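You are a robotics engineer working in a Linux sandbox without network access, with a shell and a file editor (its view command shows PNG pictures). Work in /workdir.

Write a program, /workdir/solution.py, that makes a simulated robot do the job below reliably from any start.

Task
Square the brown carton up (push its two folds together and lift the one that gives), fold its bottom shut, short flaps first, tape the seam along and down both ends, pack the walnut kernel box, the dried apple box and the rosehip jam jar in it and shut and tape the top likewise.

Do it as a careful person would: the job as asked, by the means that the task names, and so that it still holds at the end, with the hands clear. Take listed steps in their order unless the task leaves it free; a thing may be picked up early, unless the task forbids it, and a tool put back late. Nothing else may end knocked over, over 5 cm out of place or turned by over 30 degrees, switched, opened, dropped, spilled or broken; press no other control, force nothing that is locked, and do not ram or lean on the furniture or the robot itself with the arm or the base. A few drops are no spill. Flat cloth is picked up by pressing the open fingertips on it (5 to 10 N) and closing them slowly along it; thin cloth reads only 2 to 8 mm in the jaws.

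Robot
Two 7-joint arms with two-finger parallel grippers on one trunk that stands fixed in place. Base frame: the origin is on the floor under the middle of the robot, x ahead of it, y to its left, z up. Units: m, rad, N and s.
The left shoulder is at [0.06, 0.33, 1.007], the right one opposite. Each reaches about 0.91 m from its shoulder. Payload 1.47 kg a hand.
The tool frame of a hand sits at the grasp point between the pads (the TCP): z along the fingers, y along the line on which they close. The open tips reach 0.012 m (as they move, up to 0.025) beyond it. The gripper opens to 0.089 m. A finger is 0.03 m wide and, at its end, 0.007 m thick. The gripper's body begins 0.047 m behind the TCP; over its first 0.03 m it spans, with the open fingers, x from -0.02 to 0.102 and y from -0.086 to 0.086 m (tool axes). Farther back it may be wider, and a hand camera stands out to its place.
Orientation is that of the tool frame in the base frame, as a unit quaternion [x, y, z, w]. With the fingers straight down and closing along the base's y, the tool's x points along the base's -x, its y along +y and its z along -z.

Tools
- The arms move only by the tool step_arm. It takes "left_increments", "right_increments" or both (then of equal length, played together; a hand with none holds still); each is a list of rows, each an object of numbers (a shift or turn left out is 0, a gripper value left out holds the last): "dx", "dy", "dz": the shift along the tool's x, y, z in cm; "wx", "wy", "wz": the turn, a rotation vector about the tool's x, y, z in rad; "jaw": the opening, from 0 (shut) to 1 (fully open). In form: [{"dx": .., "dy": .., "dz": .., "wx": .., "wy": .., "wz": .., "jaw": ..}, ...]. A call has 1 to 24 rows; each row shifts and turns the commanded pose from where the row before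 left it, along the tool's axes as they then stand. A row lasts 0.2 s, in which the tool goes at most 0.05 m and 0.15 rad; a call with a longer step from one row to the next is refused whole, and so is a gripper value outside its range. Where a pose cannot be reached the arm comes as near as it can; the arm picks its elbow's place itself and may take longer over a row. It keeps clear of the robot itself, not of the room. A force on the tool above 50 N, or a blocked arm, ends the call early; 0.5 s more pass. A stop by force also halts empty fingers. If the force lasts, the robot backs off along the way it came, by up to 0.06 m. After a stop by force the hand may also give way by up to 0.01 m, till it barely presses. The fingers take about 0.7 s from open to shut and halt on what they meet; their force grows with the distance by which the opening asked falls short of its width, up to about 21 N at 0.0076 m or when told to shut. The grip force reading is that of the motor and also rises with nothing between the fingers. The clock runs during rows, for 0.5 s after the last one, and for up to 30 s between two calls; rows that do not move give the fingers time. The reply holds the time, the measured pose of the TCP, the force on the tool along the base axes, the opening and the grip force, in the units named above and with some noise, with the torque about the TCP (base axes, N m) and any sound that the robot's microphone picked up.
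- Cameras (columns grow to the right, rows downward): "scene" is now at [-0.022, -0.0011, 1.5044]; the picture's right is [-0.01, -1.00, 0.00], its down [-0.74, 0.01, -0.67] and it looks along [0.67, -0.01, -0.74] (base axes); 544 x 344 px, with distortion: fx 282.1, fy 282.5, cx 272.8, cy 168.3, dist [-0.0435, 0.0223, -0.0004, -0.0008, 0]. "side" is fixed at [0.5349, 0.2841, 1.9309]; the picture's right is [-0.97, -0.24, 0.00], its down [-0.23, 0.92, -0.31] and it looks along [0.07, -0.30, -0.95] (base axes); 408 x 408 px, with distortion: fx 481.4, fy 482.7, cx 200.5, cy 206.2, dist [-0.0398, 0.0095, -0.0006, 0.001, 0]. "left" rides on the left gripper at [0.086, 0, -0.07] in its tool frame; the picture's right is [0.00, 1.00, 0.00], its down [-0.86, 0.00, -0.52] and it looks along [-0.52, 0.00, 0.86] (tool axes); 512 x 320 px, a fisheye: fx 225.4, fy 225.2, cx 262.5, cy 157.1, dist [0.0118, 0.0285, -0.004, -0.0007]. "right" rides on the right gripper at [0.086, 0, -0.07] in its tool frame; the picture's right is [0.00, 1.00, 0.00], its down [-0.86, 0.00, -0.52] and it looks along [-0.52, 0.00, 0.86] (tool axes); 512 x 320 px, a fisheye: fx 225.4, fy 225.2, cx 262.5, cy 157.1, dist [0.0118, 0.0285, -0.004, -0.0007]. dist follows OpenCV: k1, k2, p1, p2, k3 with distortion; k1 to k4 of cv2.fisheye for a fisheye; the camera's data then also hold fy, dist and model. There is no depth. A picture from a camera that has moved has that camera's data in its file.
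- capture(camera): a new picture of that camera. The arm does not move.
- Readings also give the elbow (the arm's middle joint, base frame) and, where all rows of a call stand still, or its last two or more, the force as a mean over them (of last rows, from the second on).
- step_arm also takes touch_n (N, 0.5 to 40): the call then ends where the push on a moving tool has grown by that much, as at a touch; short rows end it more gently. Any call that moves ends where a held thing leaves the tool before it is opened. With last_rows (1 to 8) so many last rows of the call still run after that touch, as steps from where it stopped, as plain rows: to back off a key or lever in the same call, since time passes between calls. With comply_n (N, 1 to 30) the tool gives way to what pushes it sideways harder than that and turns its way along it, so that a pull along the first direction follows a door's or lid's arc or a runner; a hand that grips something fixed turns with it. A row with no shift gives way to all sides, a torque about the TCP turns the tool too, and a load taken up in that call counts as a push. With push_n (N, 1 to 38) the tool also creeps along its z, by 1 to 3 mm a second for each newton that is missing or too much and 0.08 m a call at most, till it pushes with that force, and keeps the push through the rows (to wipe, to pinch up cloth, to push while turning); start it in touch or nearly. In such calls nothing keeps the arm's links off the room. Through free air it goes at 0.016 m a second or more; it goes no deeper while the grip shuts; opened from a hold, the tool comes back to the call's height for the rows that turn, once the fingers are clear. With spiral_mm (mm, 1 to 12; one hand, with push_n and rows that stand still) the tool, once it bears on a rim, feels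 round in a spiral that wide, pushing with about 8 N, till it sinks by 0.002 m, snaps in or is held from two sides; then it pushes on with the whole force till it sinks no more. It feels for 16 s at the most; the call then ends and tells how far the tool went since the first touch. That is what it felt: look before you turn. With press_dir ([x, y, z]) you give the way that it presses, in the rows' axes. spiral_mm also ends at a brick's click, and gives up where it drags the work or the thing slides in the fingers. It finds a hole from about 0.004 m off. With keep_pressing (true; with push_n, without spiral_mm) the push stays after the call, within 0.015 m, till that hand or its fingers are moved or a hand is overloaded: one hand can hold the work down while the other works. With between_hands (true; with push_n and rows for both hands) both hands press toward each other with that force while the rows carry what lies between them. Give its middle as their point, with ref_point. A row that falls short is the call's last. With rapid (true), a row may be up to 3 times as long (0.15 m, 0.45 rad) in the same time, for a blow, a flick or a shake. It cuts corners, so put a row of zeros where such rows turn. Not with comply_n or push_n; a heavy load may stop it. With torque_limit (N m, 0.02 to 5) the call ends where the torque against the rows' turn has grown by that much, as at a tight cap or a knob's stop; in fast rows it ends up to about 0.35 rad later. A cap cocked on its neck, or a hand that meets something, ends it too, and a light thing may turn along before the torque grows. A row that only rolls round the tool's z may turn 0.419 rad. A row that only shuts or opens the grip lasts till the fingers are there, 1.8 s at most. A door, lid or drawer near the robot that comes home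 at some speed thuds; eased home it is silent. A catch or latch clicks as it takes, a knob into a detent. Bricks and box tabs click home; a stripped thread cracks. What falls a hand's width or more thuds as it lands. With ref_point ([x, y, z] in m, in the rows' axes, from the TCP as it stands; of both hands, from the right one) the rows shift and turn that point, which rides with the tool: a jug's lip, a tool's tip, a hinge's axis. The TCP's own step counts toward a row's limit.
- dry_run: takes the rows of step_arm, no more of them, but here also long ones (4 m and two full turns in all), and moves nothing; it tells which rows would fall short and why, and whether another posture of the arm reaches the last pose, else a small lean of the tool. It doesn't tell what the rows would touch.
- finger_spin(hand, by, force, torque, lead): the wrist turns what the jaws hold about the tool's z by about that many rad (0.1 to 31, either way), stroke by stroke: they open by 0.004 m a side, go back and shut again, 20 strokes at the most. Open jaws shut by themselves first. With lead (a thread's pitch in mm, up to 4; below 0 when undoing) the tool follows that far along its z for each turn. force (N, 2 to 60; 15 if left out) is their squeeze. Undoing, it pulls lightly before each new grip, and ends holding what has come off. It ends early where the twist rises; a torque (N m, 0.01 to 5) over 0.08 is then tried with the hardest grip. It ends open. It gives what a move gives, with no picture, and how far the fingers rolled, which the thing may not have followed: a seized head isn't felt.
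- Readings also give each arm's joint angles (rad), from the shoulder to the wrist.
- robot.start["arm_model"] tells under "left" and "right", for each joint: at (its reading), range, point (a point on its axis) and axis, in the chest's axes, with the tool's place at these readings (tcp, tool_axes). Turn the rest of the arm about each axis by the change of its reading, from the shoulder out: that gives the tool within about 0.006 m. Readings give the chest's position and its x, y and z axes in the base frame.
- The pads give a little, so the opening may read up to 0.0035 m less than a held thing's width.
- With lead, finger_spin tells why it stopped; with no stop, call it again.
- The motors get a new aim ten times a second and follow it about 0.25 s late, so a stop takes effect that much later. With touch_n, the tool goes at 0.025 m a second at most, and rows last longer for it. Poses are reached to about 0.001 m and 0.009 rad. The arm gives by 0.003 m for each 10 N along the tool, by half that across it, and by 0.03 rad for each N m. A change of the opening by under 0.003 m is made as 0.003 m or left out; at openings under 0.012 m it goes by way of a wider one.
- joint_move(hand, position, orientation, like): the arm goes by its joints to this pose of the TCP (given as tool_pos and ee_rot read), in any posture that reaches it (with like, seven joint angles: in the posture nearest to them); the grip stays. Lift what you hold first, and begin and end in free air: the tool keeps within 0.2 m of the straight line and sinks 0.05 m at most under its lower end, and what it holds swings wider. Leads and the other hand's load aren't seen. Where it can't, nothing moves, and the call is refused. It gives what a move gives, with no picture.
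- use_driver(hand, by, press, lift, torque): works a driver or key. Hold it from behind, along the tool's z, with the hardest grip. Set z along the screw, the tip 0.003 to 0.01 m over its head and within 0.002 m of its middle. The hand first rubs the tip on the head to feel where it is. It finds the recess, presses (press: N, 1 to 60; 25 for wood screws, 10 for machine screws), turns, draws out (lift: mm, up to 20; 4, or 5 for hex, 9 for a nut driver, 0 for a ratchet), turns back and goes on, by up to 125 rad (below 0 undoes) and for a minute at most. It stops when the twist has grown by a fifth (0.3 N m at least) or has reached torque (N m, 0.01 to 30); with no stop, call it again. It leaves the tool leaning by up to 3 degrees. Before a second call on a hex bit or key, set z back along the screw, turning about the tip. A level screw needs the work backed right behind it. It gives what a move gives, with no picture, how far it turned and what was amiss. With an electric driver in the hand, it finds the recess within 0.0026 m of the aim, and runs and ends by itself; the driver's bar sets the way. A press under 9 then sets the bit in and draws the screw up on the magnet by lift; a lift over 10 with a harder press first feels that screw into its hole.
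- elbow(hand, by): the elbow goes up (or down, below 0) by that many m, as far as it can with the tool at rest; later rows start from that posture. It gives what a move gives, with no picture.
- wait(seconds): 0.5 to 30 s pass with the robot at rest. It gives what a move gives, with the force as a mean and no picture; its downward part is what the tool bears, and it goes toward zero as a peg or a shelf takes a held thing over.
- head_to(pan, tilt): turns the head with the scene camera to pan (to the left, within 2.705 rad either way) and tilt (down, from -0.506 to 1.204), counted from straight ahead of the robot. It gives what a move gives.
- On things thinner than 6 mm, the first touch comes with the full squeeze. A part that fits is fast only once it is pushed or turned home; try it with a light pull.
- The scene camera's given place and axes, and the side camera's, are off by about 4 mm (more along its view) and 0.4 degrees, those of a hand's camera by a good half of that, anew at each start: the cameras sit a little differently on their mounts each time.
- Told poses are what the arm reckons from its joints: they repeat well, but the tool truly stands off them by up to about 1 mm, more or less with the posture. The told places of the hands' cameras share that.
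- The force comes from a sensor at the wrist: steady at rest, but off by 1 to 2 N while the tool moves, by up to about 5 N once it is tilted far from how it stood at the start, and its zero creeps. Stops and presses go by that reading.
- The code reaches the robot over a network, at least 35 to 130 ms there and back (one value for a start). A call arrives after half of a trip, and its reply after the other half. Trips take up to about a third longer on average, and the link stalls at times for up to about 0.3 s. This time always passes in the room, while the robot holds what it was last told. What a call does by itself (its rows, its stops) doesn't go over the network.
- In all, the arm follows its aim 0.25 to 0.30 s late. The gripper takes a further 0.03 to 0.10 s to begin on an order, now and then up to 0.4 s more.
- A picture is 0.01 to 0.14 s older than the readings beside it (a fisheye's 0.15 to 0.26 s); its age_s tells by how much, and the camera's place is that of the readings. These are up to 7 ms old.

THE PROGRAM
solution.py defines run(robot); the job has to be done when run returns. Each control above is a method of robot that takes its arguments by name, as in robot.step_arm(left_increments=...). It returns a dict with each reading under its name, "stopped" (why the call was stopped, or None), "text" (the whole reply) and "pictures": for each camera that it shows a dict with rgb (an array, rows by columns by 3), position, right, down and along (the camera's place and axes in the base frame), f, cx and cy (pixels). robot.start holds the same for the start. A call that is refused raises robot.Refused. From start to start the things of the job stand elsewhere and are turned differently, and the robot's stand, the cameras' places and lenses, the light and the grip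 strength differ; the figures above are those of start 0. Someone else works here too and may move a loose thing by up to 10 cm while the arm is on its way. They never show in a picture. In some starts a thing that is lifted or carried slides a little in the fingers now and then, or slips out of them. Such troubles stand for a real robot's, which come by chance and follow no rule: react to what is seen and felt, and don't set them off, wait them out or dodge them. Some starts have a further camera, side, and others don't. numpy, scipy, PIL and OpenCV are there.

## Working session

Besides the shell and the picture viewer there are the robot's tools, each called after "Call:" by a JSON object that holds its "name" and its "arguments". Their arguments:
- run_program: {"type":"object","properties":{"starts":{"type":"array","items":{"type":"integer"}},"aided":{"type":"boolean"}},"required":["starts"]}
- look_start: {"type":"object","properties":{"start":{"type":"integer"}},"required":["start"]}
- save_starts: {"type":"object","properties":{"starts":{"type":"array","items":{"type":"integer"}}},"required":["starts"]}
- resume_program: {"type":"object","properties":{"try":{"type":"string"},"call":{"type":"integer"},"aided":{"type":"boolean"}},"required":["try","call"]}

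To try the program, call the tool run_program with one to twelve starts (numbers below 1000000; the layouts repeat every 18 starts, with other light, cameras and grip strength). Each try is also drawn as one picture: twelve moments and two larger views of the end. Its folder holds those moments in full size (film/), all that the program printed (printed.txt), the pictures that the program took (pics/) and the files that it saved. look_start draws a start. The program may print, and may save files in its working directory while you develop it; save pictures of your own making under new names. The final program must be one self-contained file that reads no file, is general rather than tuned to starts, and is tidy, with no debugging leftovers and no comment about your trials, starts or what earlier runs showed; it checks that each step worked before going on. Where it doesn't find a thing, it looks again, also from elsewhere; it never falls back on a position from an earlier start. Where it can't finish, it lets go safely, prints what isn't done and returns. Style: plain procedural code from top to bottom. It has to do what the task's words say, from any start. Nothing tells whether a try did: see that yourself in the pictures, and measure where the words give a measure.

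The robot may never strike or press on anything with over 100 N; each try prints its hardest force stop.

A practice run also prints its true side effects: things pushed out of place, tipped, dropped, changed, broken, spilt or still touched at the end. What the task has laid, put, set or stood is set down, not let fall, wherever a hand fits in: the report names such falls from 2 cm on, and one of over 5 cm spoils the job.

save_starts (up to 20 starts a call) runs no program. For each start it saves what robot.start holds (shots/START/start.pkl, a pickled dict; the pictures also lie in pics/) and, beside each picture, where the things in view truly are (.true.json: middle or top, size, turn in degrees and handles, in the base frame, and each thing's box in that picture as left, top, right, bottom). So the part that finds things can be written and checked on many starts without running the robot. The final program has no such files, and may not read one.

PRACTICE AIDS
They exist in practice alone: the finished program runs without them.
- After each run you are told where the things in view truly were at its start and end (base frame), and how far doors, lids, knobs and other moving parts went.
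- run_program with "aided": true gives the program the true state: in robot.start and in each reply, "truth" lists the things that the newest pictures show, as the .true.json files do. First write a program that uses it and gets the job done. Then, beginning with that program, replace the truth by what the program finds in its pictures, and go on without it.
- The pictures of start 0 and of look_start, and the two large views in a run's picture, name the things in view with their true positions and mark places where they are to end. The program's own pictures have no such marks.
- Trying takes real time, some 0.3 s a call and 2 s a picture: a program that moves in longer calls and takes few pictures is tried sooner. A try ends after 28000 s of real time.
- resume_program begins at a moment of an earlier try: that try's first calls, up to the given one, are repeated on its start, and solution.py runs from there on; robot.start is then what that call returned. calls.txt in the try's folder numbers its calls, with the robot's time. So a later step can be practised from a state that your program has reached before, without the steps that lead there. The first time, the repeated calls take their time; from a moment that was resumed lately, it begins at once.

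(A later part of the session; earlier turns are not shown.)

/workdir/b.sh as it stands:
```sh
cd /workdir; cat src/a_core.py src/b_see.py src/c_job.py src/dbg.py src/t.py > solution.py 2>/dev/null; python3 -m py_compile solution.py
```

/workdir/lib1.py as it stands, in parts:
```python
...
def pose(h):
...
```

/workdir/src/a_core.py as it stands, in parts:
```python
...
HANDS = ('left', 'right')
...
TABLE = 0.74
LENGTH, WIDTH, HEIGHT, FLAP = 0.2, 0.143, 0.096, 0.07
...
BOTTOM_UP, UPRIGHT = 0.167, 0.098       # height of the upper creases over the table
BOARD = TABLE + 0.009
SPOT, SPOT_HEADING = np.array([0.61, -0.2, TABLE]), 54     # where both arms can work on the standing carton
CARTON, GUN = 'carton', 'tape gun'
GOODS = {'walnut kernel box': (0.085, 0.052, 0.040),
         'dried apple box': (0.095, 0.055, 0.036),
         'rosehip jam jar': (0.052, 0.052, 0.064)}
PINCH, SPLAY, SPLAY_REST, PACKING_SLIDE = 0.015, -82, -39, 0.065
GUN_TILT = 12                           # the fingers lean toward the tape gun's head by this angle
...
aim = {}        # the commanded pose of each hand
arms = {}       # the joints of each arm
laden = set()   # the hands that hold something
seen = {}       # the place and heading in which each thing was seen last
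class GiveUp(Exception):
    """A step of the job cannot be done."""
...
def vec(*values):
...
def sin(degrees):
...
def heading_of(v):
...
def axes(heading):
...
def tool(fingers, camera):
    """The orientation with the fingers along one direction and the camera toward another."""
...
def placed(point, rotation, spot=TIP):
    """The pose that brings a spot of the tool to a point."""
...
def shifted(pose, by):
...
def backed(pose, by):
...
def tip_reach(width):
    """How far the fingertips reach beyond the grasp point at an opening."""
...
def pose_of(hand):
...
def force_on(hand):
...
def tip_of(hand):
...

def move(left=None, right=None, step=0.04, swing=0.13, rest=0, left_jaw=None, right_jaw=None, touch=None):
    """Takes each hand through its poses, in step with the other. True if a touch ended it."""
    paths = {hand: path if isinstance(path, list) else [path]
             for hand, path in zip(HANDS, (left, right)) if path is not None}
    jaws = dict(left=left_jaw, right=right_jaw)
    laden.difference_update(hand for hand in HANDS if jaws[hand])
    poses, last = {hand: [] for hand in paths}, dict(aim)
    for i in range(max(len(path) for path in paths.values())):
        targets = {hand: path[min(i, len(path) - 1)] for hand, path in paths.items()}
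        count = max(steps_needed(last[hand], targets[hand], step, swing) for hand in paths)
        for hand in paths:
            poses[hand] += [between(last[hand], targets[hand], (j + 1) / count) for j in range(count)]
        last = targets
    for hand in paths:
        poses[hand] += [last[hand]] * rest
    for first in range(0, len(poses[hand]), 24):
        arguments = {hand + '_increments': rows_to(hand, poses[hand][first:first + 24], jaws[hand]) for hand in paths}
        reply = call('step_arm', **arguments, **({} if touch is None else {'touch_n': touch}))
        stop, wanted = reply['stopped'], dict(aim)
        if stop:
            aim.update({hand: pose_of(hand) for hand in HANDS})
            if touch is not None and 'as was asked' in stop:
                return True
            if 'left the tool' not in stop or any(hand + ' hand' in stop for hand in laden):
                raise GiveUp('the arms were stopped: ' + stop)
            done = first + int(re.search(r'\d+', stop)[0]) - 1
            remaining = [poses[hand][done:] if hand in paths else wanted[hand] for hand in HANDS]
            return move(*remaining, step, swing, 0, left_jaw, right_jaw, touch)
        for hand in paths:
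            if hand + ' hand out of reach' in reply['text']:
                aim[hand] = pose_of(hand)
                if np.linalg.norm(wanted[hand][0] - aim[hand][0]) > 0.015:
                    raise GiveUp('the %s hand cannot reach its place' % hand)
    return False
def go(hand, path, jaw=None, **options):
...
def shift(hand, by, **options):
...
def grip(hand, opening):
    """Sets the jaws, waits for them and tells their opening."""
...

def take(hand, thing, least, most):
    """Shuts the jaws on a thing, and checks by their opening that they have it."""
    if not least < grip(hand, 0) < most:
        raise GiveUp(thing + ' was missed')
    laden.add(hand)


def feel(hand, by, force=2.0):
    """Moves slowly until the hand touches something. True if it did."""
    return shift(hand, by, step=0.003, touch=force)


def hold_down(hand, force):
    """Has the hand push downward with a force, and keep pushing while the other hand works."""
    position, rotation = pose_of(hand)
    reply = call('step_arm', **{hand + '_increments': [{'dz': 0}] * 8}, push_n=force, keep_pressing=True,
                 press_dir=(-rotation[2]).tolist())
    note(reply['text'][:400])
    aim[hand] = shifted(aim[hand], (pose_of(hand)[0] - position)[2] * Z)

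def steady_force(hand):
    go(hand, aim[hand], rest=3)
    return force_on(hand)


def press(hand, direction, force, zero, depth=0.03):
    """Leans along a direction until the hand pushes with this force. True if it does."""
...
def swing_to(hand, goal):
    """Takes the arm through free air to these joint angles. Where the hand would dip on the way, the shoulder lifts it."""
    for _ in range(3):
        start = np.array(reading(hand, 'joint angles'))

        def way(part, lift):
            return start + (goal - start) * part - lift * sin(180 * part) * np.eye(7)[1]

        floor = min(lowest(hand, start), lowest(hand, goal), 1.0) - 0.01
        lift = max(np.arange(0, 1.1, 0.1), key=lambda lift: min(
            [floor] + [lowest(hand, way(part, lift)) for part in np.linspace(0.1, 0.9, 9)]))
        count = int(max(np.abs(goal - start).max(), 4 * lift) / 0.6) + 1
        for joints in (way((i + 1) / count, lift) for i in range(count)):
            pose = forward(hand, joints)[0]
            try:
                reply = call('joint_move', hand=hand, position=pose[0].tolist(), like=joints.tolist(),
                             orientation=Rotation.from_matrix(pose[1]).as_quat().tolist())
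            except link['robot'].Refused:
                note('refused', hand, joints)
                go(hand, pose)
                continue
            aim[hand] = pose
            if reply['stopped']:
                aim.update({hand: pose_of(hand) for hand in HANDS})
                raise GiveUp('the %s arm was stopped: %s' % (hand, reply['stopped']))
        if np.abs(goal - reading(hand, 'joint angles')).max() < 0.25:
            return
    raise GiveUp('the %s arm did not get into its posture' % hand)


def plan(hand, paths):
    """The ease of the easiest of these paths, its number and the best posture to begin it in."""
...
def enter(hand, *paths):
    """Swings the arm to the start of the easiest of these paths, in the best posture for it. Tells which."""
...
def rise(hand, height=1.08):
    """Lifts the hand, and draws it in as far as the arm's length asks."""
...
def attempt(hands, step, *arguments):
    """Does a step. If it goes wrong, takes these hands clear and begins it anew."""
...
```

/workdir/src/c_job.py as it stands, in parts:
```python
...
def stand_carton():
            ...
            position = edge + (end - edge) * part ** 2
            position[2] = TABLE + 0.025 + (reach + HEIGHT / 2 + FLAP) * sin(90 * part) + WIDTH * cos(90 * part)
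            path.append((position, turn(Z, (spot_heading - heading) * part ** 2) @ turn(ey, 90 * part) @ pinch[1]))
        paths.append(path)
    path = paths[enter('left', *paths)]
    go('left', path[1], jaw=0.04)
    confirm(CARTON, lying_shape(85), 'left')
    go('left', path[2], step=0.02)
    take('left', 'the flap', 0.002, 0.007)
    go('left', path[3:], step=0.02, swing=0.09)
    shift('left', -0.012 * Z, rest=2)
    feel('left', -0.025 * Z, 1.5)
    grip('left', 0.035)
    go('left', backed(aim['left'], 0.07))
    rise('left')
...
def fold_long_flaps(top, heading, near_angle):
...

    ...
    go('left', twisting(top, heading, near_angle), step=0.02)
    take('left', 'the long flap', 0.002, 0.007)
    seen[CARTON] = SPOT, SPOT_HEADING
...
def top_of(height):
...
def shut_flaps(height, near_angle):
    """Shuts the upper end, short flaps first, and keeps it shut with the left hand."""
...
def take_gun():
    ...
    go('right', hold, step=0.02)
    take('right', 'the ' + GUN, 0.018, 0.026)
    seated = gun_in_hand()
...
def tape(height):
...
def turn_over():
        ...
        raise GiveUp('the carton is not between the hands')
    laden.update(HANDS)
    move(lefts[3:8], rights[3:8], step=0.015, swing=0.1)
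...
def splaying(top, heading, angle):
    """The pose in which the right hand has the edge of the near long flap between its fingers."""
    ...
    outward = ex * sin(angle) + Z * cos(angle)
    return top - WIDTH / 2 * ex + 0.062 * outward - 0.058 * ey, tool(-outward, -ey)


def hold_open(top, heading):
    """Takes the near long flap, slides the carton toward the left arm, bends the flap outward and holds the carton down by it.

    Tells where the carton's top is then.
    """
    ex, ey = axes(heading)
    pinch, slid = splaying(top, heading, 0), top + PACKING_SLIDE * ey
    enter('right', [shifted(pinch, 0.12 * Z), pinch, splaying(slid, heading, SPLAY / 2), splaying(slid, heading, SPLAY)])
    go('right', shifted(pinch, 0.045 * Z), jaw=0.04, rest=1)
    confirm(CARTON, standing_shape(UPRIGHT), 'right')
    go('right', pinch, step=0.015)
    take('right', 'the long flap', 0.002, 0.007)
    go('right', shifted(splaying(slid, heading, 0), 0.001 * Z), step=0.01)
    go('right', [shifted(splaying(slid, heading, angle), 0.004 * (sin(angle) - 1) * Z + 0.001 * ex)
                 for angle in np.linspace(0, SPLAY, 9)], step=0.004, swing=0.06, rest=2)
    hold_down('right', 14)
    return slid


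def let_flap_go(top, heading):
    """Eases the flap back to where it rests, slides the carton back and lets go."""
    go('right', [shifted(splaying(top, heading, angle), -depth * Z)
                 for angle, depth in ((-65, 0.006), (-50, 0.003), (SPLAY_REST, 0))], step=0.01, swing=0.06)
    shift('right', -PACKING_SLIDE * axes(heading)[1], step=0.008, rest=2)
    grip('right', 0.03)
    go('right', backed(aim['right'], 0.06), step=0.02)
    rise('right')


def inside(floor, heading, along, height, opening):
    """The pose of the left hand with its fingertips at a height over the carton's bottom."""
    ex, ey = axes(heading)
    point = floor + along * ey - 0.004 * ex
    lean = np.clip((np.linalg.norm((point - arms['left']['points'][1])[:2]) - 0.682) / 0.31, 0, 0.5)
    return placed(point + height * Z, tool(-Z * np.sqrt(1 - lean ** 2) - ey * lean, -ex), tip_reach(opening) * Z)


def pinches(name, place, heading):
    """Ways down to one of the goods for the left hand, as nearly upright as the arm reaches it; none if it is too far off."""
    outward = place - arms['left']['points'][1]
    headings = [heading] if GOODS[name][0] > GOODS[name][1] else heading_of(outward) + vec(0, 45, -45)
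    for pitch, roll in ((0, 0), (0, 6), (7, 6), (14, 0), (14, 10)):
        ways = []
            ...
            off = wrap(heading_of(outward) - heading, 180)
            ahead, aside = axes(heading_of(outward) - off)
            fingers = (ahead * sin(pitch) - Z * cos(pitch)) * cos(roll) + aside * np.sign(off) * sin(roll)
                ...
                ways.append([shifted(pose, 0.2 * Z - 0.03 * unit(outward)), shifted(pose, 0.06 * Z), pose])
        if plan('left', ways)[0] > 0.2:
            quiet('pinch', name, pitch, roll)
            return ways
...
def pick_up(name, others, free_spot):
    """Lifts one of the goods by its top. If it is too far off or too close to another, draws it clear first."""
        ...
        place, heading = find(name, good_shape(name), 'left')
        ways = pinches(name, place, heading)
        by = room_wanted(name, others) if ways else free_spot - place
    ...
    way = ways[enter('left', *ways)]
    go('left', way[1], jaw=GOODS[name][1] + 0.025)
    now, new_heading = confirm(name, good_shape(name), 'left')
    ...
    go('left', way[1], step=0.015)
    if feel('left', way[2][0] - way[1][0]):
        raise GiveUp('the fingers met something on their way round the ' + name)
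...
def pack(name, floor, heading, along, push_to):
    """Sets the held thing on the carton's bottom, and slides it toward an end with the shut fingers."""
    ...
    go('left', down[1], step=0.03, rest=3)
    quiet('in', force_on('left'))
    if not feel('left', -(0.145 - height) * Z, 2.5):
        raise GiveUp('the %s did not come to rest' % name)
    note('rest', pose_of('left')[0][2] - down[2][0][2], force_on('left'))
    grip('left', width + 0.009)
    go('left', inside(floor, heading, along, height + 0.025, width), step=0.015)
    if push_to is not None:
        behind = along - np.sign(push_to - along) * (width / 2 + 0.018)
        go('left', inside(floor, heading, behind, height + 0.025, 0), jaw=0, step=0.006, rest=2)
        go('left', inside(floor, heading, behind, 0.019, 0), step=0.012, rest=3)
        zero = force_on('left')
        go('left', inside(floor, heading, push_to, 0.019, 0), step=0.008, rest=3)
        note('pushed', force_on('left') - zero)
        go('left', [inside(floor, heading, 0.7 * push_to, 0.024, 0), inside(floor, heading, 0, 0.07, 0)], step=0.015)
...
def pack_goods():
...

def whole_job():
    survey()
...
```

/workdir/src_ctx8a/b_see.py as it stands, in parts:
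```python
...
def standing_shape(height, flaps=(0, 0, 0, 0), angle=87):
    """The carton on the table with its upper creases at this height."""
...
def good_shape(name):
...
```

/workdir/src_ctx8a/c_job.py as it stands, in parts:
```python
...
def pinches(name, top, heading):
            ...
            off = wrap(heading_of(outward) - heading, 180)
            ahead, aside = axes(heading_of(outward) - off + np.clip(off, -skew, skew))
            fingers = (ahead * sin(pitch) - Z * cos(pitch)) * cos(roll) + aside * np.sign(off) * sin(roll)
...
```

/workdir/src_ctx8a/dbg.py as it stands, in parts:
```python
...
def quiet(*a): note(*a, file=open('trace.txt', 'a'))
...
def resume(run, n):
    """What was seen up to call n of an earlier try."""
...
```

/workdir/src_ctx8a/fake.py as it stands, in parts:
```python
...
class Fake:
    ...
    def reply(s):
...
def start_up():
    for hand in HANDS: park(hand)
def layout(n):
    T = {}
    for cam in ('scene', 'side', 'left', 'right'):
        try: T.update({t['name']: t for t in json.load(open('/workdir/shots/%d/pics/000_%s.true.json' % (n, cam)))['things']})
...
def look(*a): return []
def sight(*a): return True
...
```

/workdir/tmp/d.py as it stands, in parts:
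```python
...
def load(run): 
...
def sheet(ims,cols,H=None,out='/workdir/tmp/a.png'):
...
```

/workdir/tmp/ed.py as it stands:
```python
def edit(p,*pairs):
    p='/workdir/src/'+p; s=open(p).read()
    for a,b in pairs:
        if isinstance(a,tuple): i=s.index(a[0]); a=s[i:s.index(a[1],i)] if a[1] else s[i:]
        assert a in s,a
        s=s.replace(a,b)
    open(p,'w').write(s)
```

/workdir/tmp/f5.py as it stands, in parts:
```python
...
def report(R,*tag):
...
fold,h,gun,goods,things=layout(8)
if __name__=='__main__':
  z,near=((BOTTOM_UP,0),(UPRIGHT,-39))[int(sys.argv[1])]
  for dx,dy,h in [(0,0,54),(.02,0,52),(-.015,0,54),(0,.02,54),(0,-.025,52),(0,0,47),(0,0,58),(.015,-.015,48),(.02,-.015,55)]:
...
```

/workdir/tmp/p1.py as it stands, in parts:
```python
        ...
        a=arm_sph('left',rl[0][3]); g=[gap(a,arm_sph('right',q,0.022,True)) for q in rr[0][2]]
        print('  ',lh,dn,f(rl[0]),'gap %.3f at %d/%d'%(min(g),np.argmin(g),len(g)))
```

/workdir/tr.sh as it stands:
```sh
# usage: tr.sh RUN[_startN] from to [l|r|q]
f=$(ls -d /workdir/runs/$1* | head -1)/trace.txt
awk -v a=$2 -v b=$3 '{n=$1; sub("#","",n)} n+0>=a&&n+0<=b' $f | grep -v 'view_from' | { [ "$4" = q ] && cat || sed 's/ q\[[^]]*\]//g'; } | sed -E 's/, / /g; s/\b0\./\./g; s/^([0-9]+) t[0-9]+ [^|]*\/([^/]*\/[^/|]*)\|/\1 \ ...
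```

```bash
cd /workdir; cat > tmp/e1.py <<'E'
exec(open('tmp/ed.py').read())
edit('a_core.py',
(("def feel(hand","def steady_force"),'''def feel(hand, by, force=2.0):
    """Moves slowly until the hand touches something. True if it did. The other hand keeps its push."""
    other = HANDS[hand == 'left']
    pushing_toward = aim[other]
    touched = shift(hand, by, step=0.003, touch=force)
    if np.linalg.norm(pushing_toward[0] - aim[other][0]) > 0.002:
        go(other, pushing_toward, step=0.005)
    return touched


'''),
("PINCH, SPLAY, SPLAY_REST, PACKING_SLIDE = 0.015, -82, -39, 0.065","PINCH, PACKING_SLIDE = 0.015, 0.065\nSPLAY_MOST, SPLAY, SPLAY_REST = -108, -82, -64      # the near top flap: overbent, held open, let go"))
edit('c_job.py',
("0.062 * outward - 0.058 * ey","0.062 * outward - 0.045 * ey"),
(("def hold_open(","def inside("),'''def hold_open(top, heading):
    """Takes the near long flap, slides the carton toward the left arm and bends that flap outward for good.

    Meanwhile the left hand keeps the carton from tipping by the far flap. Tells where the carton's top is then.
    """
    ex, ey = axes(heading)
    pinch, slid = splaying(top, heading, 0), top + PACKING_SLIDE * ey
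    bending = [shifted(splaying(slid, heading, angle), -0.002 * Z) for angle in np.linspace(0, SPLAY_MOST, 10)]
    stays = [(slid + WIDTH / 2 * ex + 0.05 * ey + 0.064 * Z, tool(-Z - 0.2 * ey, side * ey)) for side in (1, -1)]
    stay = stays[enter('left', *[[shifted(stay, 0.12 * Z + 0.03 * ey), stay] for stay in stays])]
    enter('right', [shifted(pinch, 0.12 * Z), pinch] + bending)
    move(aim['left'], shifted(pinch, 0.045 * Z), left_jaw=0.045, right_jaw=0.04, rest=1)
    confirm(CARTON, standing_shape(UPRIGHT), *HANDS)
    go('right', pinch, step=0.015)
    take('right', 'the near flap', 0.002, 0.007)
    go('right', shifted(splaying(slid, heading, 0), 0.001 * Z), step=0.01)
    go('left', [shifted(stay, 0.05 * Z), stay], step=0.02)
    take('left', 'the far flap', 0.002, 0.007)
    go('right', bending, step=0.008, swing=0.08, rest=2)
    note('bent', force_on('left'), force_on('right'))
    go('right', shifted(splaying(slid, heading, SPLAY), -0.003 * Z), step=0.008, swing=0.08, rest=2)
    note('eased', force_on('left'), force_on('right'))
    grip('left', 0.03)
    shift('left', 0.12 * Z)
    seen[CARTON] = slid - UPRIGHT * Z, heading
    confirm(CARTON, standing_shape(UPRIGHT, (SPLAY, 0, 0, 0)), 'left')
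    return slid


def let_flap_go(top, heading):
    """Eases the flap back to where it rests, slides the carton back and lets go."""
    ey = axes(heading)[1]
    go('right', splaying(top, heading, SPLAY_REST), step=0.01, swing=0.06)
    shift('right', -PACKING_SLIDE * ey, step=0.008, rest=2)
    seen[CARTON] = top - UPRIGHT * Z - PACKING_SLIDE * ey, heading
    grip('right', 0.03)
    go('right', backed(aim['right'], 0.06), step=0.02)
    rise('right')


'''),
("for pitch, roll in ((0, 0), (0, 6), (7, 6), (14, 0), (14, 10)):","for pitch, roll, skew in ((0, 0, 0), (0, 6, 0), (7, 6, 0), (14, 0, 0), (14, 10, 0), (14, 12, 12), (20, 12, 12)):"),
("axes(heading_of(outward) - off)","axes(heading_of(outward) - off + np.clip(off, -skew, skew))"),
("quiet('pinch', name, pitch, roll)","note('pinch', name, pitch, roll, skew)"),
("""        raise GiveUp('the %s did not come to rest' % name)
    note('rest', pose_of('left')[0][2] - down[2][0][2], force_on('left'))
""","""        raise GiveUp('the %s did not come to rest' % name)
    note('rest', pose_of('left')[0][2] - down[2][0][2], force_on('left'))
    press('left', -Z, 6, zero, 0.02)
    note('flat', pose_of('left')[0][2] - down[2][0][2], force_on('left'))
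    if pose_of('left')[0][2] > down[2][0][2] + 0.02:
        raise GiveUp('the %s did not get down to the bottom' % name)
"""),
("    quiet('in', force_on('left'))\n","    zero = force_on('left')\n    quiet('in', force_on('left'))\n"))
E
python3 tmp/e1.py; sh b.sh; sed -i 's/(UPRIGHT,-39)/(UPRIGHT,SPLAY_REST)/' tmp/f5.py; python3 tmp/f5.py 1 | cut -c1-120; cat > tmp/f7.py <<'E'
exec(open('tmp/f5.py').read().split("if __name__")[0])
def confirm(name,*a): return seen[name]
def note(*a):
    if a[0]=='enter': SC.append('%s%.2f'%(a[1][0],a[3]))
    if a[0]=='pinch': SC.append('%s'%(a[2:],))
for dx,dy,h in [(0,0,54),(.01,0,50),(-.01,.01,57),(0,-.015,54)]:
    SC=[]; R=Fake(8); start_up(); R.log=[]; pl=SPOT+vec(dx,dy,0); seen.update({CARTON:(pl,h),GUN:gun})
    t=hold_open(*top_of(UPRIGHT)); fl=vec(t[0],t[1],TABLE+.006)
    pack('dried apple box',fl,h,-.018,-.033); let_flap_go(t,h)
    report(R,dx,dy,h,'gap %.3f'%min(e['gap'] for e in R.log))
for n in range(18):
    fold,h,gun,goods,things=layout(n); SC=[]
    for k,(c,y) in goods.items():
        c=vec(c[0],c[1],BOARD)
        if not pinches(k,c,y):
            SC.append('drag:'); w=goods['walnut kernel box'][0]
            for d in (-12,0,12):
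                if not pinches(k,vec(w[0],w[1],BOARD),y+d): SC.append('NONE')
    print(n,*SC)
E
python3 tmp/f7.py
```

```text
0.098 0 0 54 l0.14 r0.98 r0.97 r0.62 r0.70 r0.30 r0.62 r1.04 l0.44 {}
0.098 0.02 0 52 l0.17 r0.99 r0.97 r0.62 r0.70 r0.26 r0.62 r1.02 l0.48 {}
0.098 -0.015 0 54 l0.10 r0.95 r0.97 r0.62 r0.70 r0.27 r0.62 r1.01 l0.41 {}
0.098 0 0.02 54 l0.11 r0.98 r0.97 r0.62 r0.70 r0.24 r0.62 r1.04 l0.40 {}
0.098 0 -0.025 52 l0.19 r0.97 r0.97 r0.62 r0.70 r0.32 r0.62 r1.03 l0.48 {}
0.098 0 0 47 l0.14 r0.95 r0.97 r0.62 r0.70 r0.17 r0.62 r1.02 l0.46 {}
0.098 0 0 58 l0.11 r0.99 r0.97 r0.62 r0.70 r0.32 r0.62 r1.05 l0.46 {}
0.098 0.015 -0.015 48 l0.14 r0.98 r0.97 r0.62 r0.70 r0.21 r0.62 r1.05 l0.50 {}
0.098 0.02 -0.015 55 l0.19 r0.95 r0.97 r0.62 r0.70 r0.27 r0.62 r1.01 l0.49 {}
0 0 54 gap 0.008 l0.91 r0.19 l0.52 {}
0.01 0 50 gap 0.009 l0.93 r0.19 l0.51 {}
-0.01 0.01 57 gap 0.005 l0.89 r0.20 l0.53 {}
0 -0.015 54 gap 0.009 l0.93 r0.19 l0.50 {}
0 (0, 0, 0) (0, 0, 0) (0, 0, 0)
1 (0, 0, 0) (7, 6, 0) (0, 0, 0)
2 (0, 0, 0) (0, 0, 0) (0, 0, 0)
3 (7, 6, 0) (7, 6, 0) (0, 6, 0)
4 (0, 0, 0) (0, 0, 0) (0, 0, 0)
5 (0, 0, 0) (0, 0, 0) (14, 10, 0)
6 (0, 0, 0) (0, 0, 0) (0, 6, 0)
7 (14, 10, 0) drag: (14, 12, 12) (14, 10, 0) (14, 10, 0) (0, 6, 0)
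8 (0, 6, 0) (14, 12, 12) (0, 0, 0)
9 (14, 0, 0) (14, 0, 0) (14, 0, 0)
10 (0, 0, 0) (0, 0, 0) (7, 6, 0)
11 (0, 0, 0) (0, 0, 0) (0, 6, 0)
12 (0, 6, 0) (0, 0, 0) (20, 12, 12)
13 (0, 0, 0) (7, 6, 0) (0, 0, 0)
14 (0, 0, 0) (0, 0, 0) (0, 0, 0)
15 (14, 0, 0) (7, 6, 0) (14, 0, 0)
16 (14, 0, 0) (20, 12, 12) (0, 6, 0)
17 (0, 0, 0) (14, 10, 0) (0, 0, 0)
```

```bash
cd /workdir; cat > tmp/e1.py <<'E'
exec(open('tmp/ed.py').read())
edit('c_job.py',
("def pinches(name, place, heading):","def pinches(name, place, heading, most_lean):"),
("(14, 12, 12), (20, 12, 12)):","(14, 12, 12), (22, 12, 12)):"),
("        if plan('left', ways)[0] > 0.2:\n            note('pinch'","        if pitch <= most_lean and plan('left', ways)[0] > 0.2:\n            note('pinch'"),
("ways = pinches(name, place, heading)","ways = pinches(name, place, heading, 14 if np.linalg.norm(free_spot - place) > 0.04 else 22)"))
E
python3 tmp/e1.py; cat > src/t.py <<'E'
@guarded
def run(robot):
    resume('063_start43', 217)
    pack_goods()
    shut_flaps(UPRIGHT, SPLAY_REST)
    tape(UPRIGHT)
E
sh b.sh
```

```text
(no output)
```

Call:
{"name": "resume_program", "arguments": {"try": "063_start43", "call": 217, "aided": true}}

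```text
start 43: the program ran to its end; ended at 772 s after 207 calls; force stops 0; side effects: parcel back top is still touched; picture: runs/066_start43/film.png
truly, at the start (base frame, m): brown carton middle [0.662, -0.178, 0.742], turned -85.0 degrees; walnut kernel box middle [0.816, 0.161, 0.769], turned 102.0 degrees; brown carton inside top [0.62, -0.181, 0.813], turned -85.0 degrees; dried apple box middle [0.909, 0.181, 0.767], turned 108.0 degrees; rosehip jam jar middle [0.726, 0.142, 0.781], turned 112.0 degrees; brown carton front bottom flap middle [0.579, -0.185, 0.742], turned to 0.0 degrees (shut 90.0, open 0.0); brown carton left bottom flap middle [0.58, -0.155, 0.748], turned to 0.0 degrees (shut 90.0, open 0.0); brown carton back bottom flap middle [0.591, -0.324, 0.751], turned to 0.0 degrees (shut 90.0, open 0.0); brown carton left wall middle [0.66, -0.148, 0.748], turned to 2.0 degrees (shut 90.0, open 0.0); brown carton back wall middle [0.675, -0.317, 0.751], turned to 178.0 degrees (shut 90.0, open 0.0)
truly, at the end (base frame, m): brown carton middle [0.534, -0.082, 0.798], turned -17.0 degrees; walnut kernel box middle [0.511, -0.153, 0.767], turned -105.0 degrees; brown carton inside top [0.514, -0.148, 0.752], turned -17.0 degrees; dried apple box middle [0.817, 0.168, 0.767], turned 112.0 degrees; rosehip jam jar middle [0.726, 0.142, 0.781], turned 112.0 degrees; brown carton back top flap middle [0.487, -0.257, 0.844], turned to -79.3 degrees (shut 90.0, open 0.0); produce board middle [0.819, 0.161, 0.744], turned 102.0 degrees; brown carton back wall middle [0.498, -0.221, 0.791], turned to 92.4 degrees (shut 90.0, open 0.0); brown carton right top flap middle [0.613, -0.185, 0.873], turned to -0.0 degrees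 (shut 90.0, open 0.0); brown carton back bottom flap middle [0.508, -0.184, 0.743], turned to 87.7 degrees (shut 90.0, open 0.0); brown carton right wall middle [0.613, -0.181, 0.793], turned to 87.6 degrees (shut 90.0, open 0.0); brown carton right bottom flap middle [0.579, -0.17, 0.749], turned to 89.6 degrees (shut 90.0, open 0.0); brown carton left top flap middle [0.418, -0.126, 0.875], turned to 0.0 degrees (shut 90.0, open 0.0); brown carton left bottom flap middle [0.453, -0.128, 0.751], turned to 89.6 degrees (shut 90.0, open 0.0); brown carton left wall middle [0.419, -0.122, 0.795], turned to 87.6 degrees (shut 90.0, open 0.0); brown carton front bottom flap middle [0.524, -0.114, 0.748], turned to 89.0 degrees (shut 90.0, open 0.0)
truly, parts that move: brown carton front bottom flap turns from 90 (shut) to 0 (open) degrees: 0 at the start, 0 to 90.1 on the way, 89 at the end; brown carton left bottom flap turns from 90 (shut) to 0 (open) degrees: 0 at the start, 0 to 89.8 on the way, 89.6 at the end; brown carton back bottom flap turns from 90 (shut) to 0 (open) degrees: 0 at the start, 0 to 90.1 on the way, 87.7 at the end; brown carton left wall turns from 90 (shut) to 0 (open) degrees: 2 at the start, 2 to 87.7 on the way, 87.6 at the end; brown carton back wall turns from 90 (shut) to 0 (open) degrees: 178 at the start, 92.3 to 178 on the way, 92.4 at the end; brown carton left top flap turns from 90 (shut) to 0 (open) degrees: 0 at the start, 0 to 0 on the way, 0 at the end; brown carton right top flap turns from 90 (shut) to 0 (open) degrees: -0 at the start, -0 to -0 on the way, -0 at the end; brown carton back top flap turns from 90 (shut) to 0 (open) degrees: 1.1 at the start, -108.1 to 1.1 on the way, -79.3 at the end
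#18 bent [1.8 1.8 1.6] [-0.400 -2.5 3.5]
#19 eased [1.100 2.0 1.200] [-0.400 -0.900 4.7]
#26 pinch walnut kernel box 14 12 12
#35 see pack_goods/pick_up/confirm walnut kernel box (0.782 0.174 -73) q1.28 moved 38 err -1 -2 -0.3 
Trying again, because the walnut kernel box is no longer where it was.
#43 pinch walnut kernel box 7 6 0
#53 drag 15 [0.0302 0.0087 -0.0000] [0.200 0.0000 0.800]
#54 dragged [-2.2 -0.100 5.0]
#59 pinch walnut kernel box 14 10 0
#74 !! pack_goods:1437/attempt:425/pick_up:1399 step_arm stopped in row 5 (left hand): the held thing left the tool; the commanded pose is now the measured one F [-0.0000 0.0000 0.0000] [-0.0000 -0.0000 1.000]
Trying again, because the arms were stopped: stopped in row 5 (left hand): the held thing left the tool; the commanded pose is now the measured one.
#83 pinch walnut kernel box 14 10 0
#109 rest 0.0151 [-0.600 0.400 0.100]
#111 flat 0.0135 [-1.3 -0.400 4.4]
#116 pushed [8.9 -11.6 -3.9]
#120 see pack_goods walnut kernel box (0.515 -0.151 74) q1.21 moved 31 err 1 -4 -1.2 
#132 drag 45 [-0.0995 -0.0140 0.0000] [0.100 -0.200 1.5]
#133 dragged [1.7 0.400 4.8]
#139 pinch dried apple box 14 10 0
Trying again, because the fingers met something on their way round the dried apple box.
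#158 pinch dried apple box 14 10 0
Trying again, because the fingers met something on their way round the dried apple box.
#177 pinch dried apple box 14 10 0
Trying again, because the fingers met something on their way round the dried apple box.
#196 pinch dried apple box 14 10 0
#207 GIVEUP the fingers met something on their way round the dried apple box
```

```bash
cd /workdir; sh tr.sh 066 70 84 l | cut -c1-130; sh tr.sh 066 107 119 | cut -c1-160;  sh tr.sh 066 145 151 l | cut -c1-130; python3 - <<'E'
import sys; sys.path.insert(0,'tmp')
from d import *
D=load('066')[43]; ims=[]
for x in D:
    if x['n'] in (23,) or 72<=x['n']<=84 or 95<x['n']<122 or 143<x['n']<150:
        for c,p in x['pics'].items():
            im=p['rgb'].copy(); cv2.putText(im,'%d %s'%(x['n'],x['tag'][-24:]),(3,16),0,0.55,(255,255,0),1); ims.append(im)
sheet(ims,3,260)
E
```

```text
70 attempt:425/pick_up:1395 | [.801 .188 .795] F[-.1 .0 .6] w0.0768 
71 pick_up:1397/take:309 | [.801 .187 .796] F[-.2 .0 2.5] w0.0534 
72 look:1490/look:510 | [.801 .187 .796] F[-.3 -.3 2.5] w0.0534 
#73 see pack_goods/pick_up/confirm walnut kernel box (.803 .180 -71) q0.77 moved 5 err -3 -4 .4 
74 attempt:425/pick_up:1399 | [.794 .189 .894] F[-.2 .1 .4] w0.0000 
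75 attempt:431/withdraw:415 | [.794 .189 .894] F[-.3 .2 .4] w0.0199 
76 attempt:431/withdraw:417 | [.781 .198 .942] F[-.2 .2 .3] w0.0199 
77 attempt:431/withdraw:418 | [.77 .199 1.04] F[.1 .2 1.0] w0.0199 
82 look:1490/look:510 | [.74 .192 .999] F[.1 .3 .5] w0.0199 
#83 see pack_goods/pick_up/find walnut kernel box (.808 .195 -69) q1.38 moved 16 err -2 4 -.2 
84 look:1490/look:510 | [.74 .192 .999] F[.2 -.2 .3] w0.0199 
107 t602 pack_goods:1439/pack:1408 | [.551 -.158 .887] F[-.1 .1 -.5] w0.0538 | [.519 -.294 .846] F[.1 -.6 1.7] w0.0035
#107 in [-.100 .100 -.500]
108 t608 pack_goods:1439/pack:1411 | [.551 -.158 .815] F[-.1 .1 -.4] w0.0538 | [.519 -.294 .846] F[.1 -.8 1.7] w0.0035
109 t609 pack_goods:1439/pack:1411 | [.551 -.158 .807] F[-.6 .4 .1] w0.0538 | [.519 -.294 .846] F[.5 -.5 .4] w0.0035
110 t611 pack_goods:1439/pack:1414 | [.55 -.158 .806] F[-.9 -.3 2.7] w0.0538 | [.519 -.294 .846] F[.6 -.1 .4] w0.0035
111 t612 pack_goods:1439/pack:1414 | [.55 -.159 .806] F[-1.3 -.4 4.4] w0.0534 | [.519 -.294 .846] F[.6 .0 .4] w0.0035
112 t614 pack_goods:1439/pack:1418 | [.55 -.159 .806] F[-.2 .2 .7] w0.0616 | [.519 -.294 .846] F[.6 -.3 .3] w0.0035
113 t616 pack_goods:1439/pack:1419 | [.551 -.157 .832] F[-.2 .1 .4] w0.0616 | [.519 -.294 .846] F[.3 -.5 .5] w0.0035
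114 t618 pack_goods:1439/pack:1422 | [.584 -.181 .836] F[-.3 -.2 .3] w0.0000 | [.519 -.294 .846] F[.6 -.4 .5] w0.0035
115 t620 pack_goods:1439/pack:1423 | [.587 -.183 .802] F[-.2 .9 13.1] w0.0000 | [.519 -.294 .846] F[1.7 -.6 .2] w0.0035
116 t623 pack_goods:1439/pack:1425 | [.537 -.15 .803] F[8.7 -10.7 9.2] w0.0000 | [.515 -.285 .846] F[-5.8 9.0 .1] w0.0039
117 t625 pack_goods:1439/pack:1427 | [.558 -.163 .841] F[-.2 .1 .2] w0.0000 | [.519 -.294 .847] F[-.4 .3 1.6] w0.0035
118 t627 pack_goods:1439/pack:1428 | [.523 -.136 .998] F[.0 .0 .8] w0.0000 | [.519 -.294 .846] F[-1.0 .0 2.4] w0.0035
119 look:1490/look:510 | [.523 -.136 .997] F[-.2 .1 .6] w0.0000 | [.519 -.294 .846] F[-.6 .1 2.1] w0.0035
145 attempt:425/pick_up:1389 | [.787 .18 1.0] F[.1 -.1 .9] w0.0000 
146 attempt:425/pick_up:1390 | [.813 .174 .849] F[-.2 -.1 .4] w0.0800 
147 look:1490/look:510 | [.813 .174 .85] F[-.6 .3 .6] w0.0800 
#148 see pack_goods/pick_up/confirm dried apple box (.815 .169 -68) q1.29 moved 5 err -2 -2 .2 
149 attempt:425/pick_up:1394 | [.809 .172 .85] F[-.1 .2 .3] w0.0800 
150 attempt:425/pick_up:1395 | [.809 .173 .796] F[.0 .4 .5] w0.0800 
151 attempt:431/withdraw:417 | [.796 .18 .844] F[-.2 .0 .5] w0.0800 
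```

View /workdir/tmp/a.png

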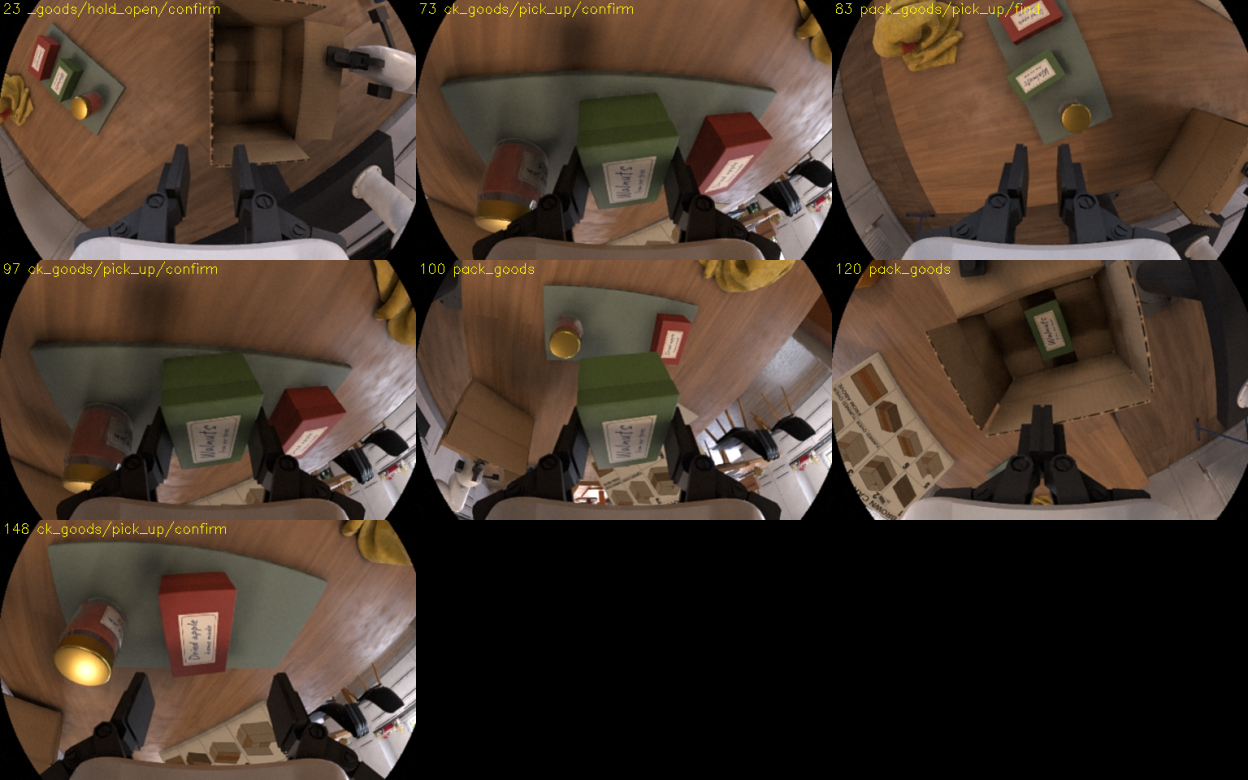

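```bash
cd /workdir; sh tr.sh 066 5 24 | grep see | cut -c1-150; python3 - <<'E'
import sys; sys.path.insert(0,'tmp')
from d import *
D=load('066')[43]
for x in D:
    if x['n'] in (23,100):
        print(x['n'],x['seen']['carton'])
        for k,t in x['truth'].items():
            if 'carton' in k: print('  ',k[12:],t.get('centre',t.get('top')),t.get('yaw'),t.get('now'),t.get('size'))
E
grep -h -E "pack:" runs/05[4-9]_start8/trace.txt | sed 's/ q\[[^]]*\]//g; s/, / /g; s/\b0\./\./g' | tail -42 | head -14 | cut -c1-140
```

```text
#11 see pack_goods/hold_open/confirm carton (.619 -.203 51) q0.25 moved 6 err 2 -8 -.7 bb=90 fb=90 lb=90 lw=88 rb=90
#23 see pack_goods/hold_open/confirm carton (.567 -.158 54) q0.36 moved 6 err 4 -5 -.0 bb=90 bt=-83 fb=90 lb=90 lw=88 rb=90
23 (array([ 0.56195659, -0.16055795,  0.74      ]), np.float64(53.193923))
    [0.601, -0.099, 0.79] -36.0 None [0.2, 0.096, 0.004]
    inside [0.558, -0.156, 0.748] -36.0 None [0.188, 0.128]
    back top flap [0.498, -0.246, 0.842] None -82.6 None
    back wall [0.52, -0.217, 0.79] None 92.3 None
    right top flap [0.642, -0.219, 0.87] None -0.0 None
    back bottom flap [0.541, -0.188, 0.742] None 89.9 None
    right wall [0.642, -0.219, 0.79] None 87.7 None
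    front top flap [0.6, -0.099, 0.874] None 0.3 None
    right bottom flap [0.613, -0.198, 0.746] None 89.7 None
    left top flap [0.478, -0.098, 0.87] None 0.0 None
    left bottom flap [0.508, -0.117, 0.746] None 89.7 None
    front bottom flap [0.58, -0.127, 0.742] None 90.0 None
    left wall [0.478, -0.098, 0.79] None 87.7 None
100 (array([ 0.567457, -0.157558,  0.74    ]), np.float64(53.972318))
    [0.6, -0.098, 0.793] -36.0 None [0.2, 0.096, 0.004]
    inside [0.558, -0.155, 0.749] -36.0 None [0.188, 0.128]
    back top flap [0.498, -0.246, 0.843] None -81.6 None
    back wall [0.52, -0.217, 0.79] None 92.3 None
    right top flap [0.641, -0.219, 0.871] None -0.0 None
    back bottom flap [0.541, -0.188, 0.742] None 89.0 None
    right wall [0.642, -0.218, 0.791] None 87.7 None
    right bottom flap [0.613, -0.197, 0.747] None 89.6 None
    left top flap [0.477, -0.098, 0.871] None 0.0 None
    left bottom flap [0.508, -0.117, 0.747] None 89.6 None
    front bottom flap [0.58, -0.126, 0.744] None 89.6 None
    left wall [0.478, -0.097, 0.791] None 87.7 None
    front top flap [0.599, -0.1, 0.876] None 0.2 None
22 t357 pack:937 | [.628 -.013 1.002] F[.0 .2 -.5] w0.0524 | [.52 -.296 .844] F[-1.2 -1.3 15.6] w0.0040
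23 t358 pack:937 | [.596 -.056 1.001] F[.4 -.2 -.4] w0.0524 | [.52 -.296 .844] F[-1.4 -1.4 15.7] w0.0040
24 t359 pack:937 | [.562 -.095 .998] F[.7 -.1 -.7] w0.0524 | [.52 -.296 .844] F[-1.0 -1.5 15.3] w0.0040
25 t361 pack:937 | [.524 -.13 .998] F[.5 -.3 -.8] w0.0524 | [.52 -.296 .844] F[-1.2 -1.2 15.2] w0.0040
26 t363 pack:938 | [.55 -.153 .887] F[.3 -.4 -1.1] w0.0524 | [.52 -.296 .844] F[-1.5 -1.5 15.6] w0.0040
27 t368 pack:940 | [.55 -.153 .815] F[.3 -.4 -.7] w0.0524 | [.52 -.296 .844] F[-1.3 -1.4 15.5] w0.0040
28 t370 pack:940 | [.549 -.153 .799] F[.2 -.2 -.3] w0.0524 | [.521 -.295 .845] F[-.1 -.1 2.8] w0.0036
29 t371 pack:940 | [.549 -.153 .8] F[.3 -.5 .5] w0.0524 | [.52 -.296 .843] F[-.1 -.6 17.1] w0.0040
30 t373 pack:943 | [.55 -.152 .799] F[.3 -.2 -.1] w0.0612 | [.52 -.295 .843] F[-1.3 -.7 18.1] w0.0040
31 t375 pack:944 | [.55 -.153 .832] F[.2 -.1 -.3] w0.0616 | [.52 -.295 .843] F[-1.3 -.7 18.0] w0.0040
32 t377 pack:947 | [.581 -.18 .836] F[.2 .3 -.5] w0.0000 | [.52 -.295 .843] F[-1.3 -.8 17.9] w0.0040
33 t379 pack:948 | [.581 -.179 .79] F[.8 -.2 .0] w0.0000 | [.52 -.295 .843] F[-1.0 -.7 18.2] w0.0040
34 t382 pack:950 | [.533 -.137 .791] F[3.6 -3.9 -1.0] w0.0000 | [.52 -.295 .843] F[-1.3 -.7 18.1] w0.0040
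35 t384 pack:952 | [.557 -.159 .841] F[.2 -.3 -.3] w0.0000 | [.52 -.295 .843] F[-1.2 -.8 18.1] w0.0040
```

```bash
cd /workdir; cat > tmp/e1.py <<'E'
exec(open('tmp/ed.py').read())
edit('a_core.py',
("laden = set()   # the hands that hold something","laden = {}      # what each hand holds"),
("    laden.difference_update(hand for hand in HANDS if jaws[hand])\n","    for hand in HANDS:\n        if jaws[hand]:\n            laden.pop(hand, None)\n"),
("""            if 'left the tool' not in stop or any(hand + ' hand' in stop for hand in laden):
                raise GiveUp('the arms were stopped: ' + stop)
""","""            if 'left the tool' not in stop or any(hand + ' hand' in stop for hand in laden):
                raise GiveUp(trouble_of(stop))
"""),
("""                raise GiveUp('the %s arm was stopped: %s' % (hand, reply['stopped']))""","""                raise GiveUp(trouble_of(reply['stopped']))"""),
("def move(left=None",'''def trouble_of(stop):
    """Words for a stop. If a thing slipped from a hand, notes that it has to be looked for below that hand."""
    for hand, name in list(laden.items()):
        if 'left the tool' in stop and (hand + ' hand' in stop or len(laden) == 1):
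            place, heading = seen[name]
            seen[name] = np.r_[aim[hand][0][:2], place[2]], heading
            del laden[hand]
            return 'the %s slipped from the fingers' % name
    return 'the arms were stopped: ' + stop


def move(left=None'''),
("def take(hand, thing, least, most):","def take(hand, name, least, most):"),
("""        raise GiveUp(thing + ' was missed')
    laden.add(hand)""","""        raise GiveUp('the %s hand missed the %s' % (hand, name))
    laden[hand] = name"""))
edit('c_job.py',
("take('left', 'the flap',","take('left', CARTON,"),("take('left', 'the long flap',","take('left', CARTON,"),
("take('right', 'the ' + GUN,","take('right', GUN,"),("take('right', 'the near flap',","take('right', CARTON,"),
("take('left', 'the far flap',","take('left', CARTON,"),("laden.update(HANDS)","laden.update(left=CARTON, right=CARTON)"),
("""    Meanwhile the left hand keeps the carton from tipping by the far flap. Tells where the carton's top is then.
""","""    Meanwhile the left hand keeps the carton from tipping by the far flap.
"""),
("""(SPLAY, 0, 0, 0)), 'left')
    return slid
""","""(SPLAY, 0, 0, 0)), 'left')
    return slid, heading
"""),
(("def inside(","def pinches("),'''def inside(along, height, opening):
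    """The pose of the left hand with its fingertips at a height over the carton's bottom."""
    floor, heading = top_of(FLOOR)
    ex, ey = axes(heading)
    point = floor + along * ey - 0.004 * ex
    lean = np.clip((np.linalg.norm((point - arms['left']['points'][1])[:2]) - 0.682) / 0.31, 0, 0.5)
    return placed(point + height * Z, tool(-Z * np.sqrt(1 - lean ** 2) - ey * lean, -ex), tip_reach(opening) * Z)


def way_in(along, height, opening):
    return [inside(along + 0.035, 0.23, opening), inside(along, 0.12, opening), inside(along, height, opening)]


'''),
("jaw=GOODS[name][1] + 0.025)","jaw=GOODS[name][1] + 0.02)"),
(("    if feel('left', way[2][0] - way[1][0]):","def whole_job"),'''    pinch(name, way[2])
    go('left', way[1::-1], step=0.025)


def pinch(name, pose):
    """Lowers the open fingers round one of the goods and takes it."""
    width = GOODS[name][1]
    if feel('left', pose[0] - aim['left'][0]) and aim['left'][0][2] > pose[0][2] + 0.007:
        raise GiveUp('the fingers met something on their way round the ' + name)
    take('left', name, width - 0.007, width + 0.005)
    confirm(name, good_shape(name), 'left')


def set_down(name, along):
    """Sets the held thing on the carton's bottom."""
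    width, height = GOODS[name][1:]
    lowest_place = inside(along, height - PINCH - 0.012, width)[0]
    if not feel('left', lowest_place - aim['left'][0], 2.5) or aim['left'][0][2] > lowest_place[2] + 0.036:
        raise GiveUp('the %s did not come to rest on the bottom' % name)
    note('rest', name, pose_of('left')[0][2] - lowest_place[2] - 0.012, force_on('left'))
    grip('left', width + 0.009)
    floor, heading = top_of(FLOOR)
    seen[name] = floor + along * axes(heading)[1], heading
    go('left', way_in(along, height + 0.015, width)[::-1], step=0.025)


def along_carton(name):
    """How far to the left of the carton's middle a thing was seen last; None if that was outside it."""
    ahead, along = np.array(axes(seen[CARTON][1])) @ (seen[name][0] - seen[CARTON][0])
    return along if abs(ahead) < WIDTH / 2 and abs(along) < LENGTH / 2 else None


def look_inside(name):
    """Looks into the carton for a thing, and tells how far to the left of the middle it stands."""
    seen[name] = np.r_[seen[name][0][:2], TABLE + FLOOR], seen[name][1]
    if np.linalg.norm(aim['left'][0] - way_in(0, 0, 0)[0][0]) > 0.05:
        enter('left', way_in(0, 0.02, 0))
    go('left', way_in(0, 0, 0)[0], jaw=GOODS[name][1] + 0.018, rest=2)
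    pictures = look('left')
    sight(CARTON, standing_shape(UPRIGHT, (SPLAY, 0, 0, 0)), pictures, 0.03)
    if not sight(name, good_shape(name), pictures, 0.08, 90) or along_carton(name) is None:
        raise GiveUp('the %s is not seen in the carton' % name)
    return along_carton(name)


def push_to_end(name, side):
    """Slides a box along the carton's bottom to an end with the shut fingers."""
    length, width, height = GOODS[name]
    behind = along_carton(name) - side * (width / 2 + 0.018 + 0.015 * abs(sin(seen[name][1] - seen[CARTON][1])))
    go('left', way_in(behind, height + 0.015, 0)[1:], jaw=0, step=0.02, rest=2)
    if feel('left', inside(behind, 0.019, 0)[0] - aim['left'][0], 3):
        raise GiveUp('the fingers did not get down beside the ' + name)
    go('left', inside(side * (0.089 - width), 0.019, 0), step=0.003, touch=6, rest=2)
    note('pushed', name, force_on('left'), np.array(axes(seen[CARTON][1])) @ (tip_of('left') - seen[CARTON][0]))
    seen[name] = seen[CARTON][0] + FLOOR * Z + side * (0.096 - width / 2) * axes(seen[CARTON][1])[1], seen[CARTON][1]
    go('left', [backed(shifted(aim['left'], -side * 0.008 * axes(seen[CARTON][1])[1]), 0.005)] + way_in(0, 0.07, 0)[::-1], step=0.02)


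def pack(name, along, others, free_spot):
    """Puts one of the goods into the carton, the jar in the middle and a box at the end to which along points."""
    width, height = GOODS[name][1:]
    side = np.sign(along)
    if along_carton(name) is None:
        pick_up(name, others, free_spot)
        way = way_in(along, height - PINCH, width)
        enter('left', way)
        go('left', way[1], step=0.03)
        set_down(name, along)
    for _ in range(4):
        now = look_inside(name)
        if not side or side * now > 0.058:
            return
        if side * now > 0.006:
            push_to_end(name, side)
        else:
            way = way_in(now, height - PINCH, width)
            go('left', way[1])
            pinch(name, way[2])
            go('left', [inside(now, height + 0.005, width), inside(along, height + 0.005, width)], step=0.01)
            set_down(name, along)
    raise GiveUp('the %s did not get to its end of the carton' % name)


def pack_goods():
    free_spot, others = seen['walnut kernel box'][0], list(GOODS)
    top, heading = attempt(HANDS, lambda: hold_open(*top_of(UPRIGHT)))
    for name, along in zip(GOODS, (-0.025, 0.015, 0)):
        others.remove(name)
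        attempt(['left'], pack, name, along, others, free_spot)
    let_flap_go(top, heading)


'''))
edit('a_core.py',("BOARD = TABLE + 0.009\n","FLOOR = 0.008                           # height of the inner bottom over the table\nBOARD = TABLE + 0.009\n"))
edit('fake.py',("laden.add(hand)","laden[hand]=a[0]"))
E
python3 tmp/e1.py; sh b.sh; cat > tmp/f7.py <<'E'
exec(open('tmp/f5.py').read().split("if __name__")[0])
def confirm(name,*a): return seen[name]
def find(name,*a): return seen[name]
def note(*a):
    if a[0]=='enter': SC.append('%s%.2f'%(a[1][0],a[3]))
def feel(hand, by, force=2.0):
    shift(hand, by * 0.9, step=0.02); return True
for dx,dy,h in [(0,0,54),(.01,0,50),(-.01,.01,57),(0,-.015,54),(0.01,-.015,50)]:
    SC=[]; R=Fake(8); start_up(); R.log=[]; pl=SPOT+vec(dx,dy,0); seen.update({CARTON:(pl,h),GUN:gun}); seen.update({k:(vec(c[0],c[1],BOARD),y) for k,(c,y) in goods.items()})
    pack_goods()
    report(R,dx,dy,h,'gap %.3f'%min(e['gap'] for e in R.log))
E
python3 tmp/f7.py
```

```text
Trying again, because the left hand cannot reach its work.
Trying again, because the left hand cannot reach its work.
Trying again, because the left hand cannot reach its work.Traceback (most recent call last):
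  File "/workdir/tmp/f7.py", line 10, in <module>
    pack_goods()
    ~~~~~~~~~~^^
  File "job", line 685, in pack_goods
  File "core", line 439, in attempt
  File "job", line 662, in pack
  File "core", line 406, in enter
GiveUp: the left hand cannot reach its work
```

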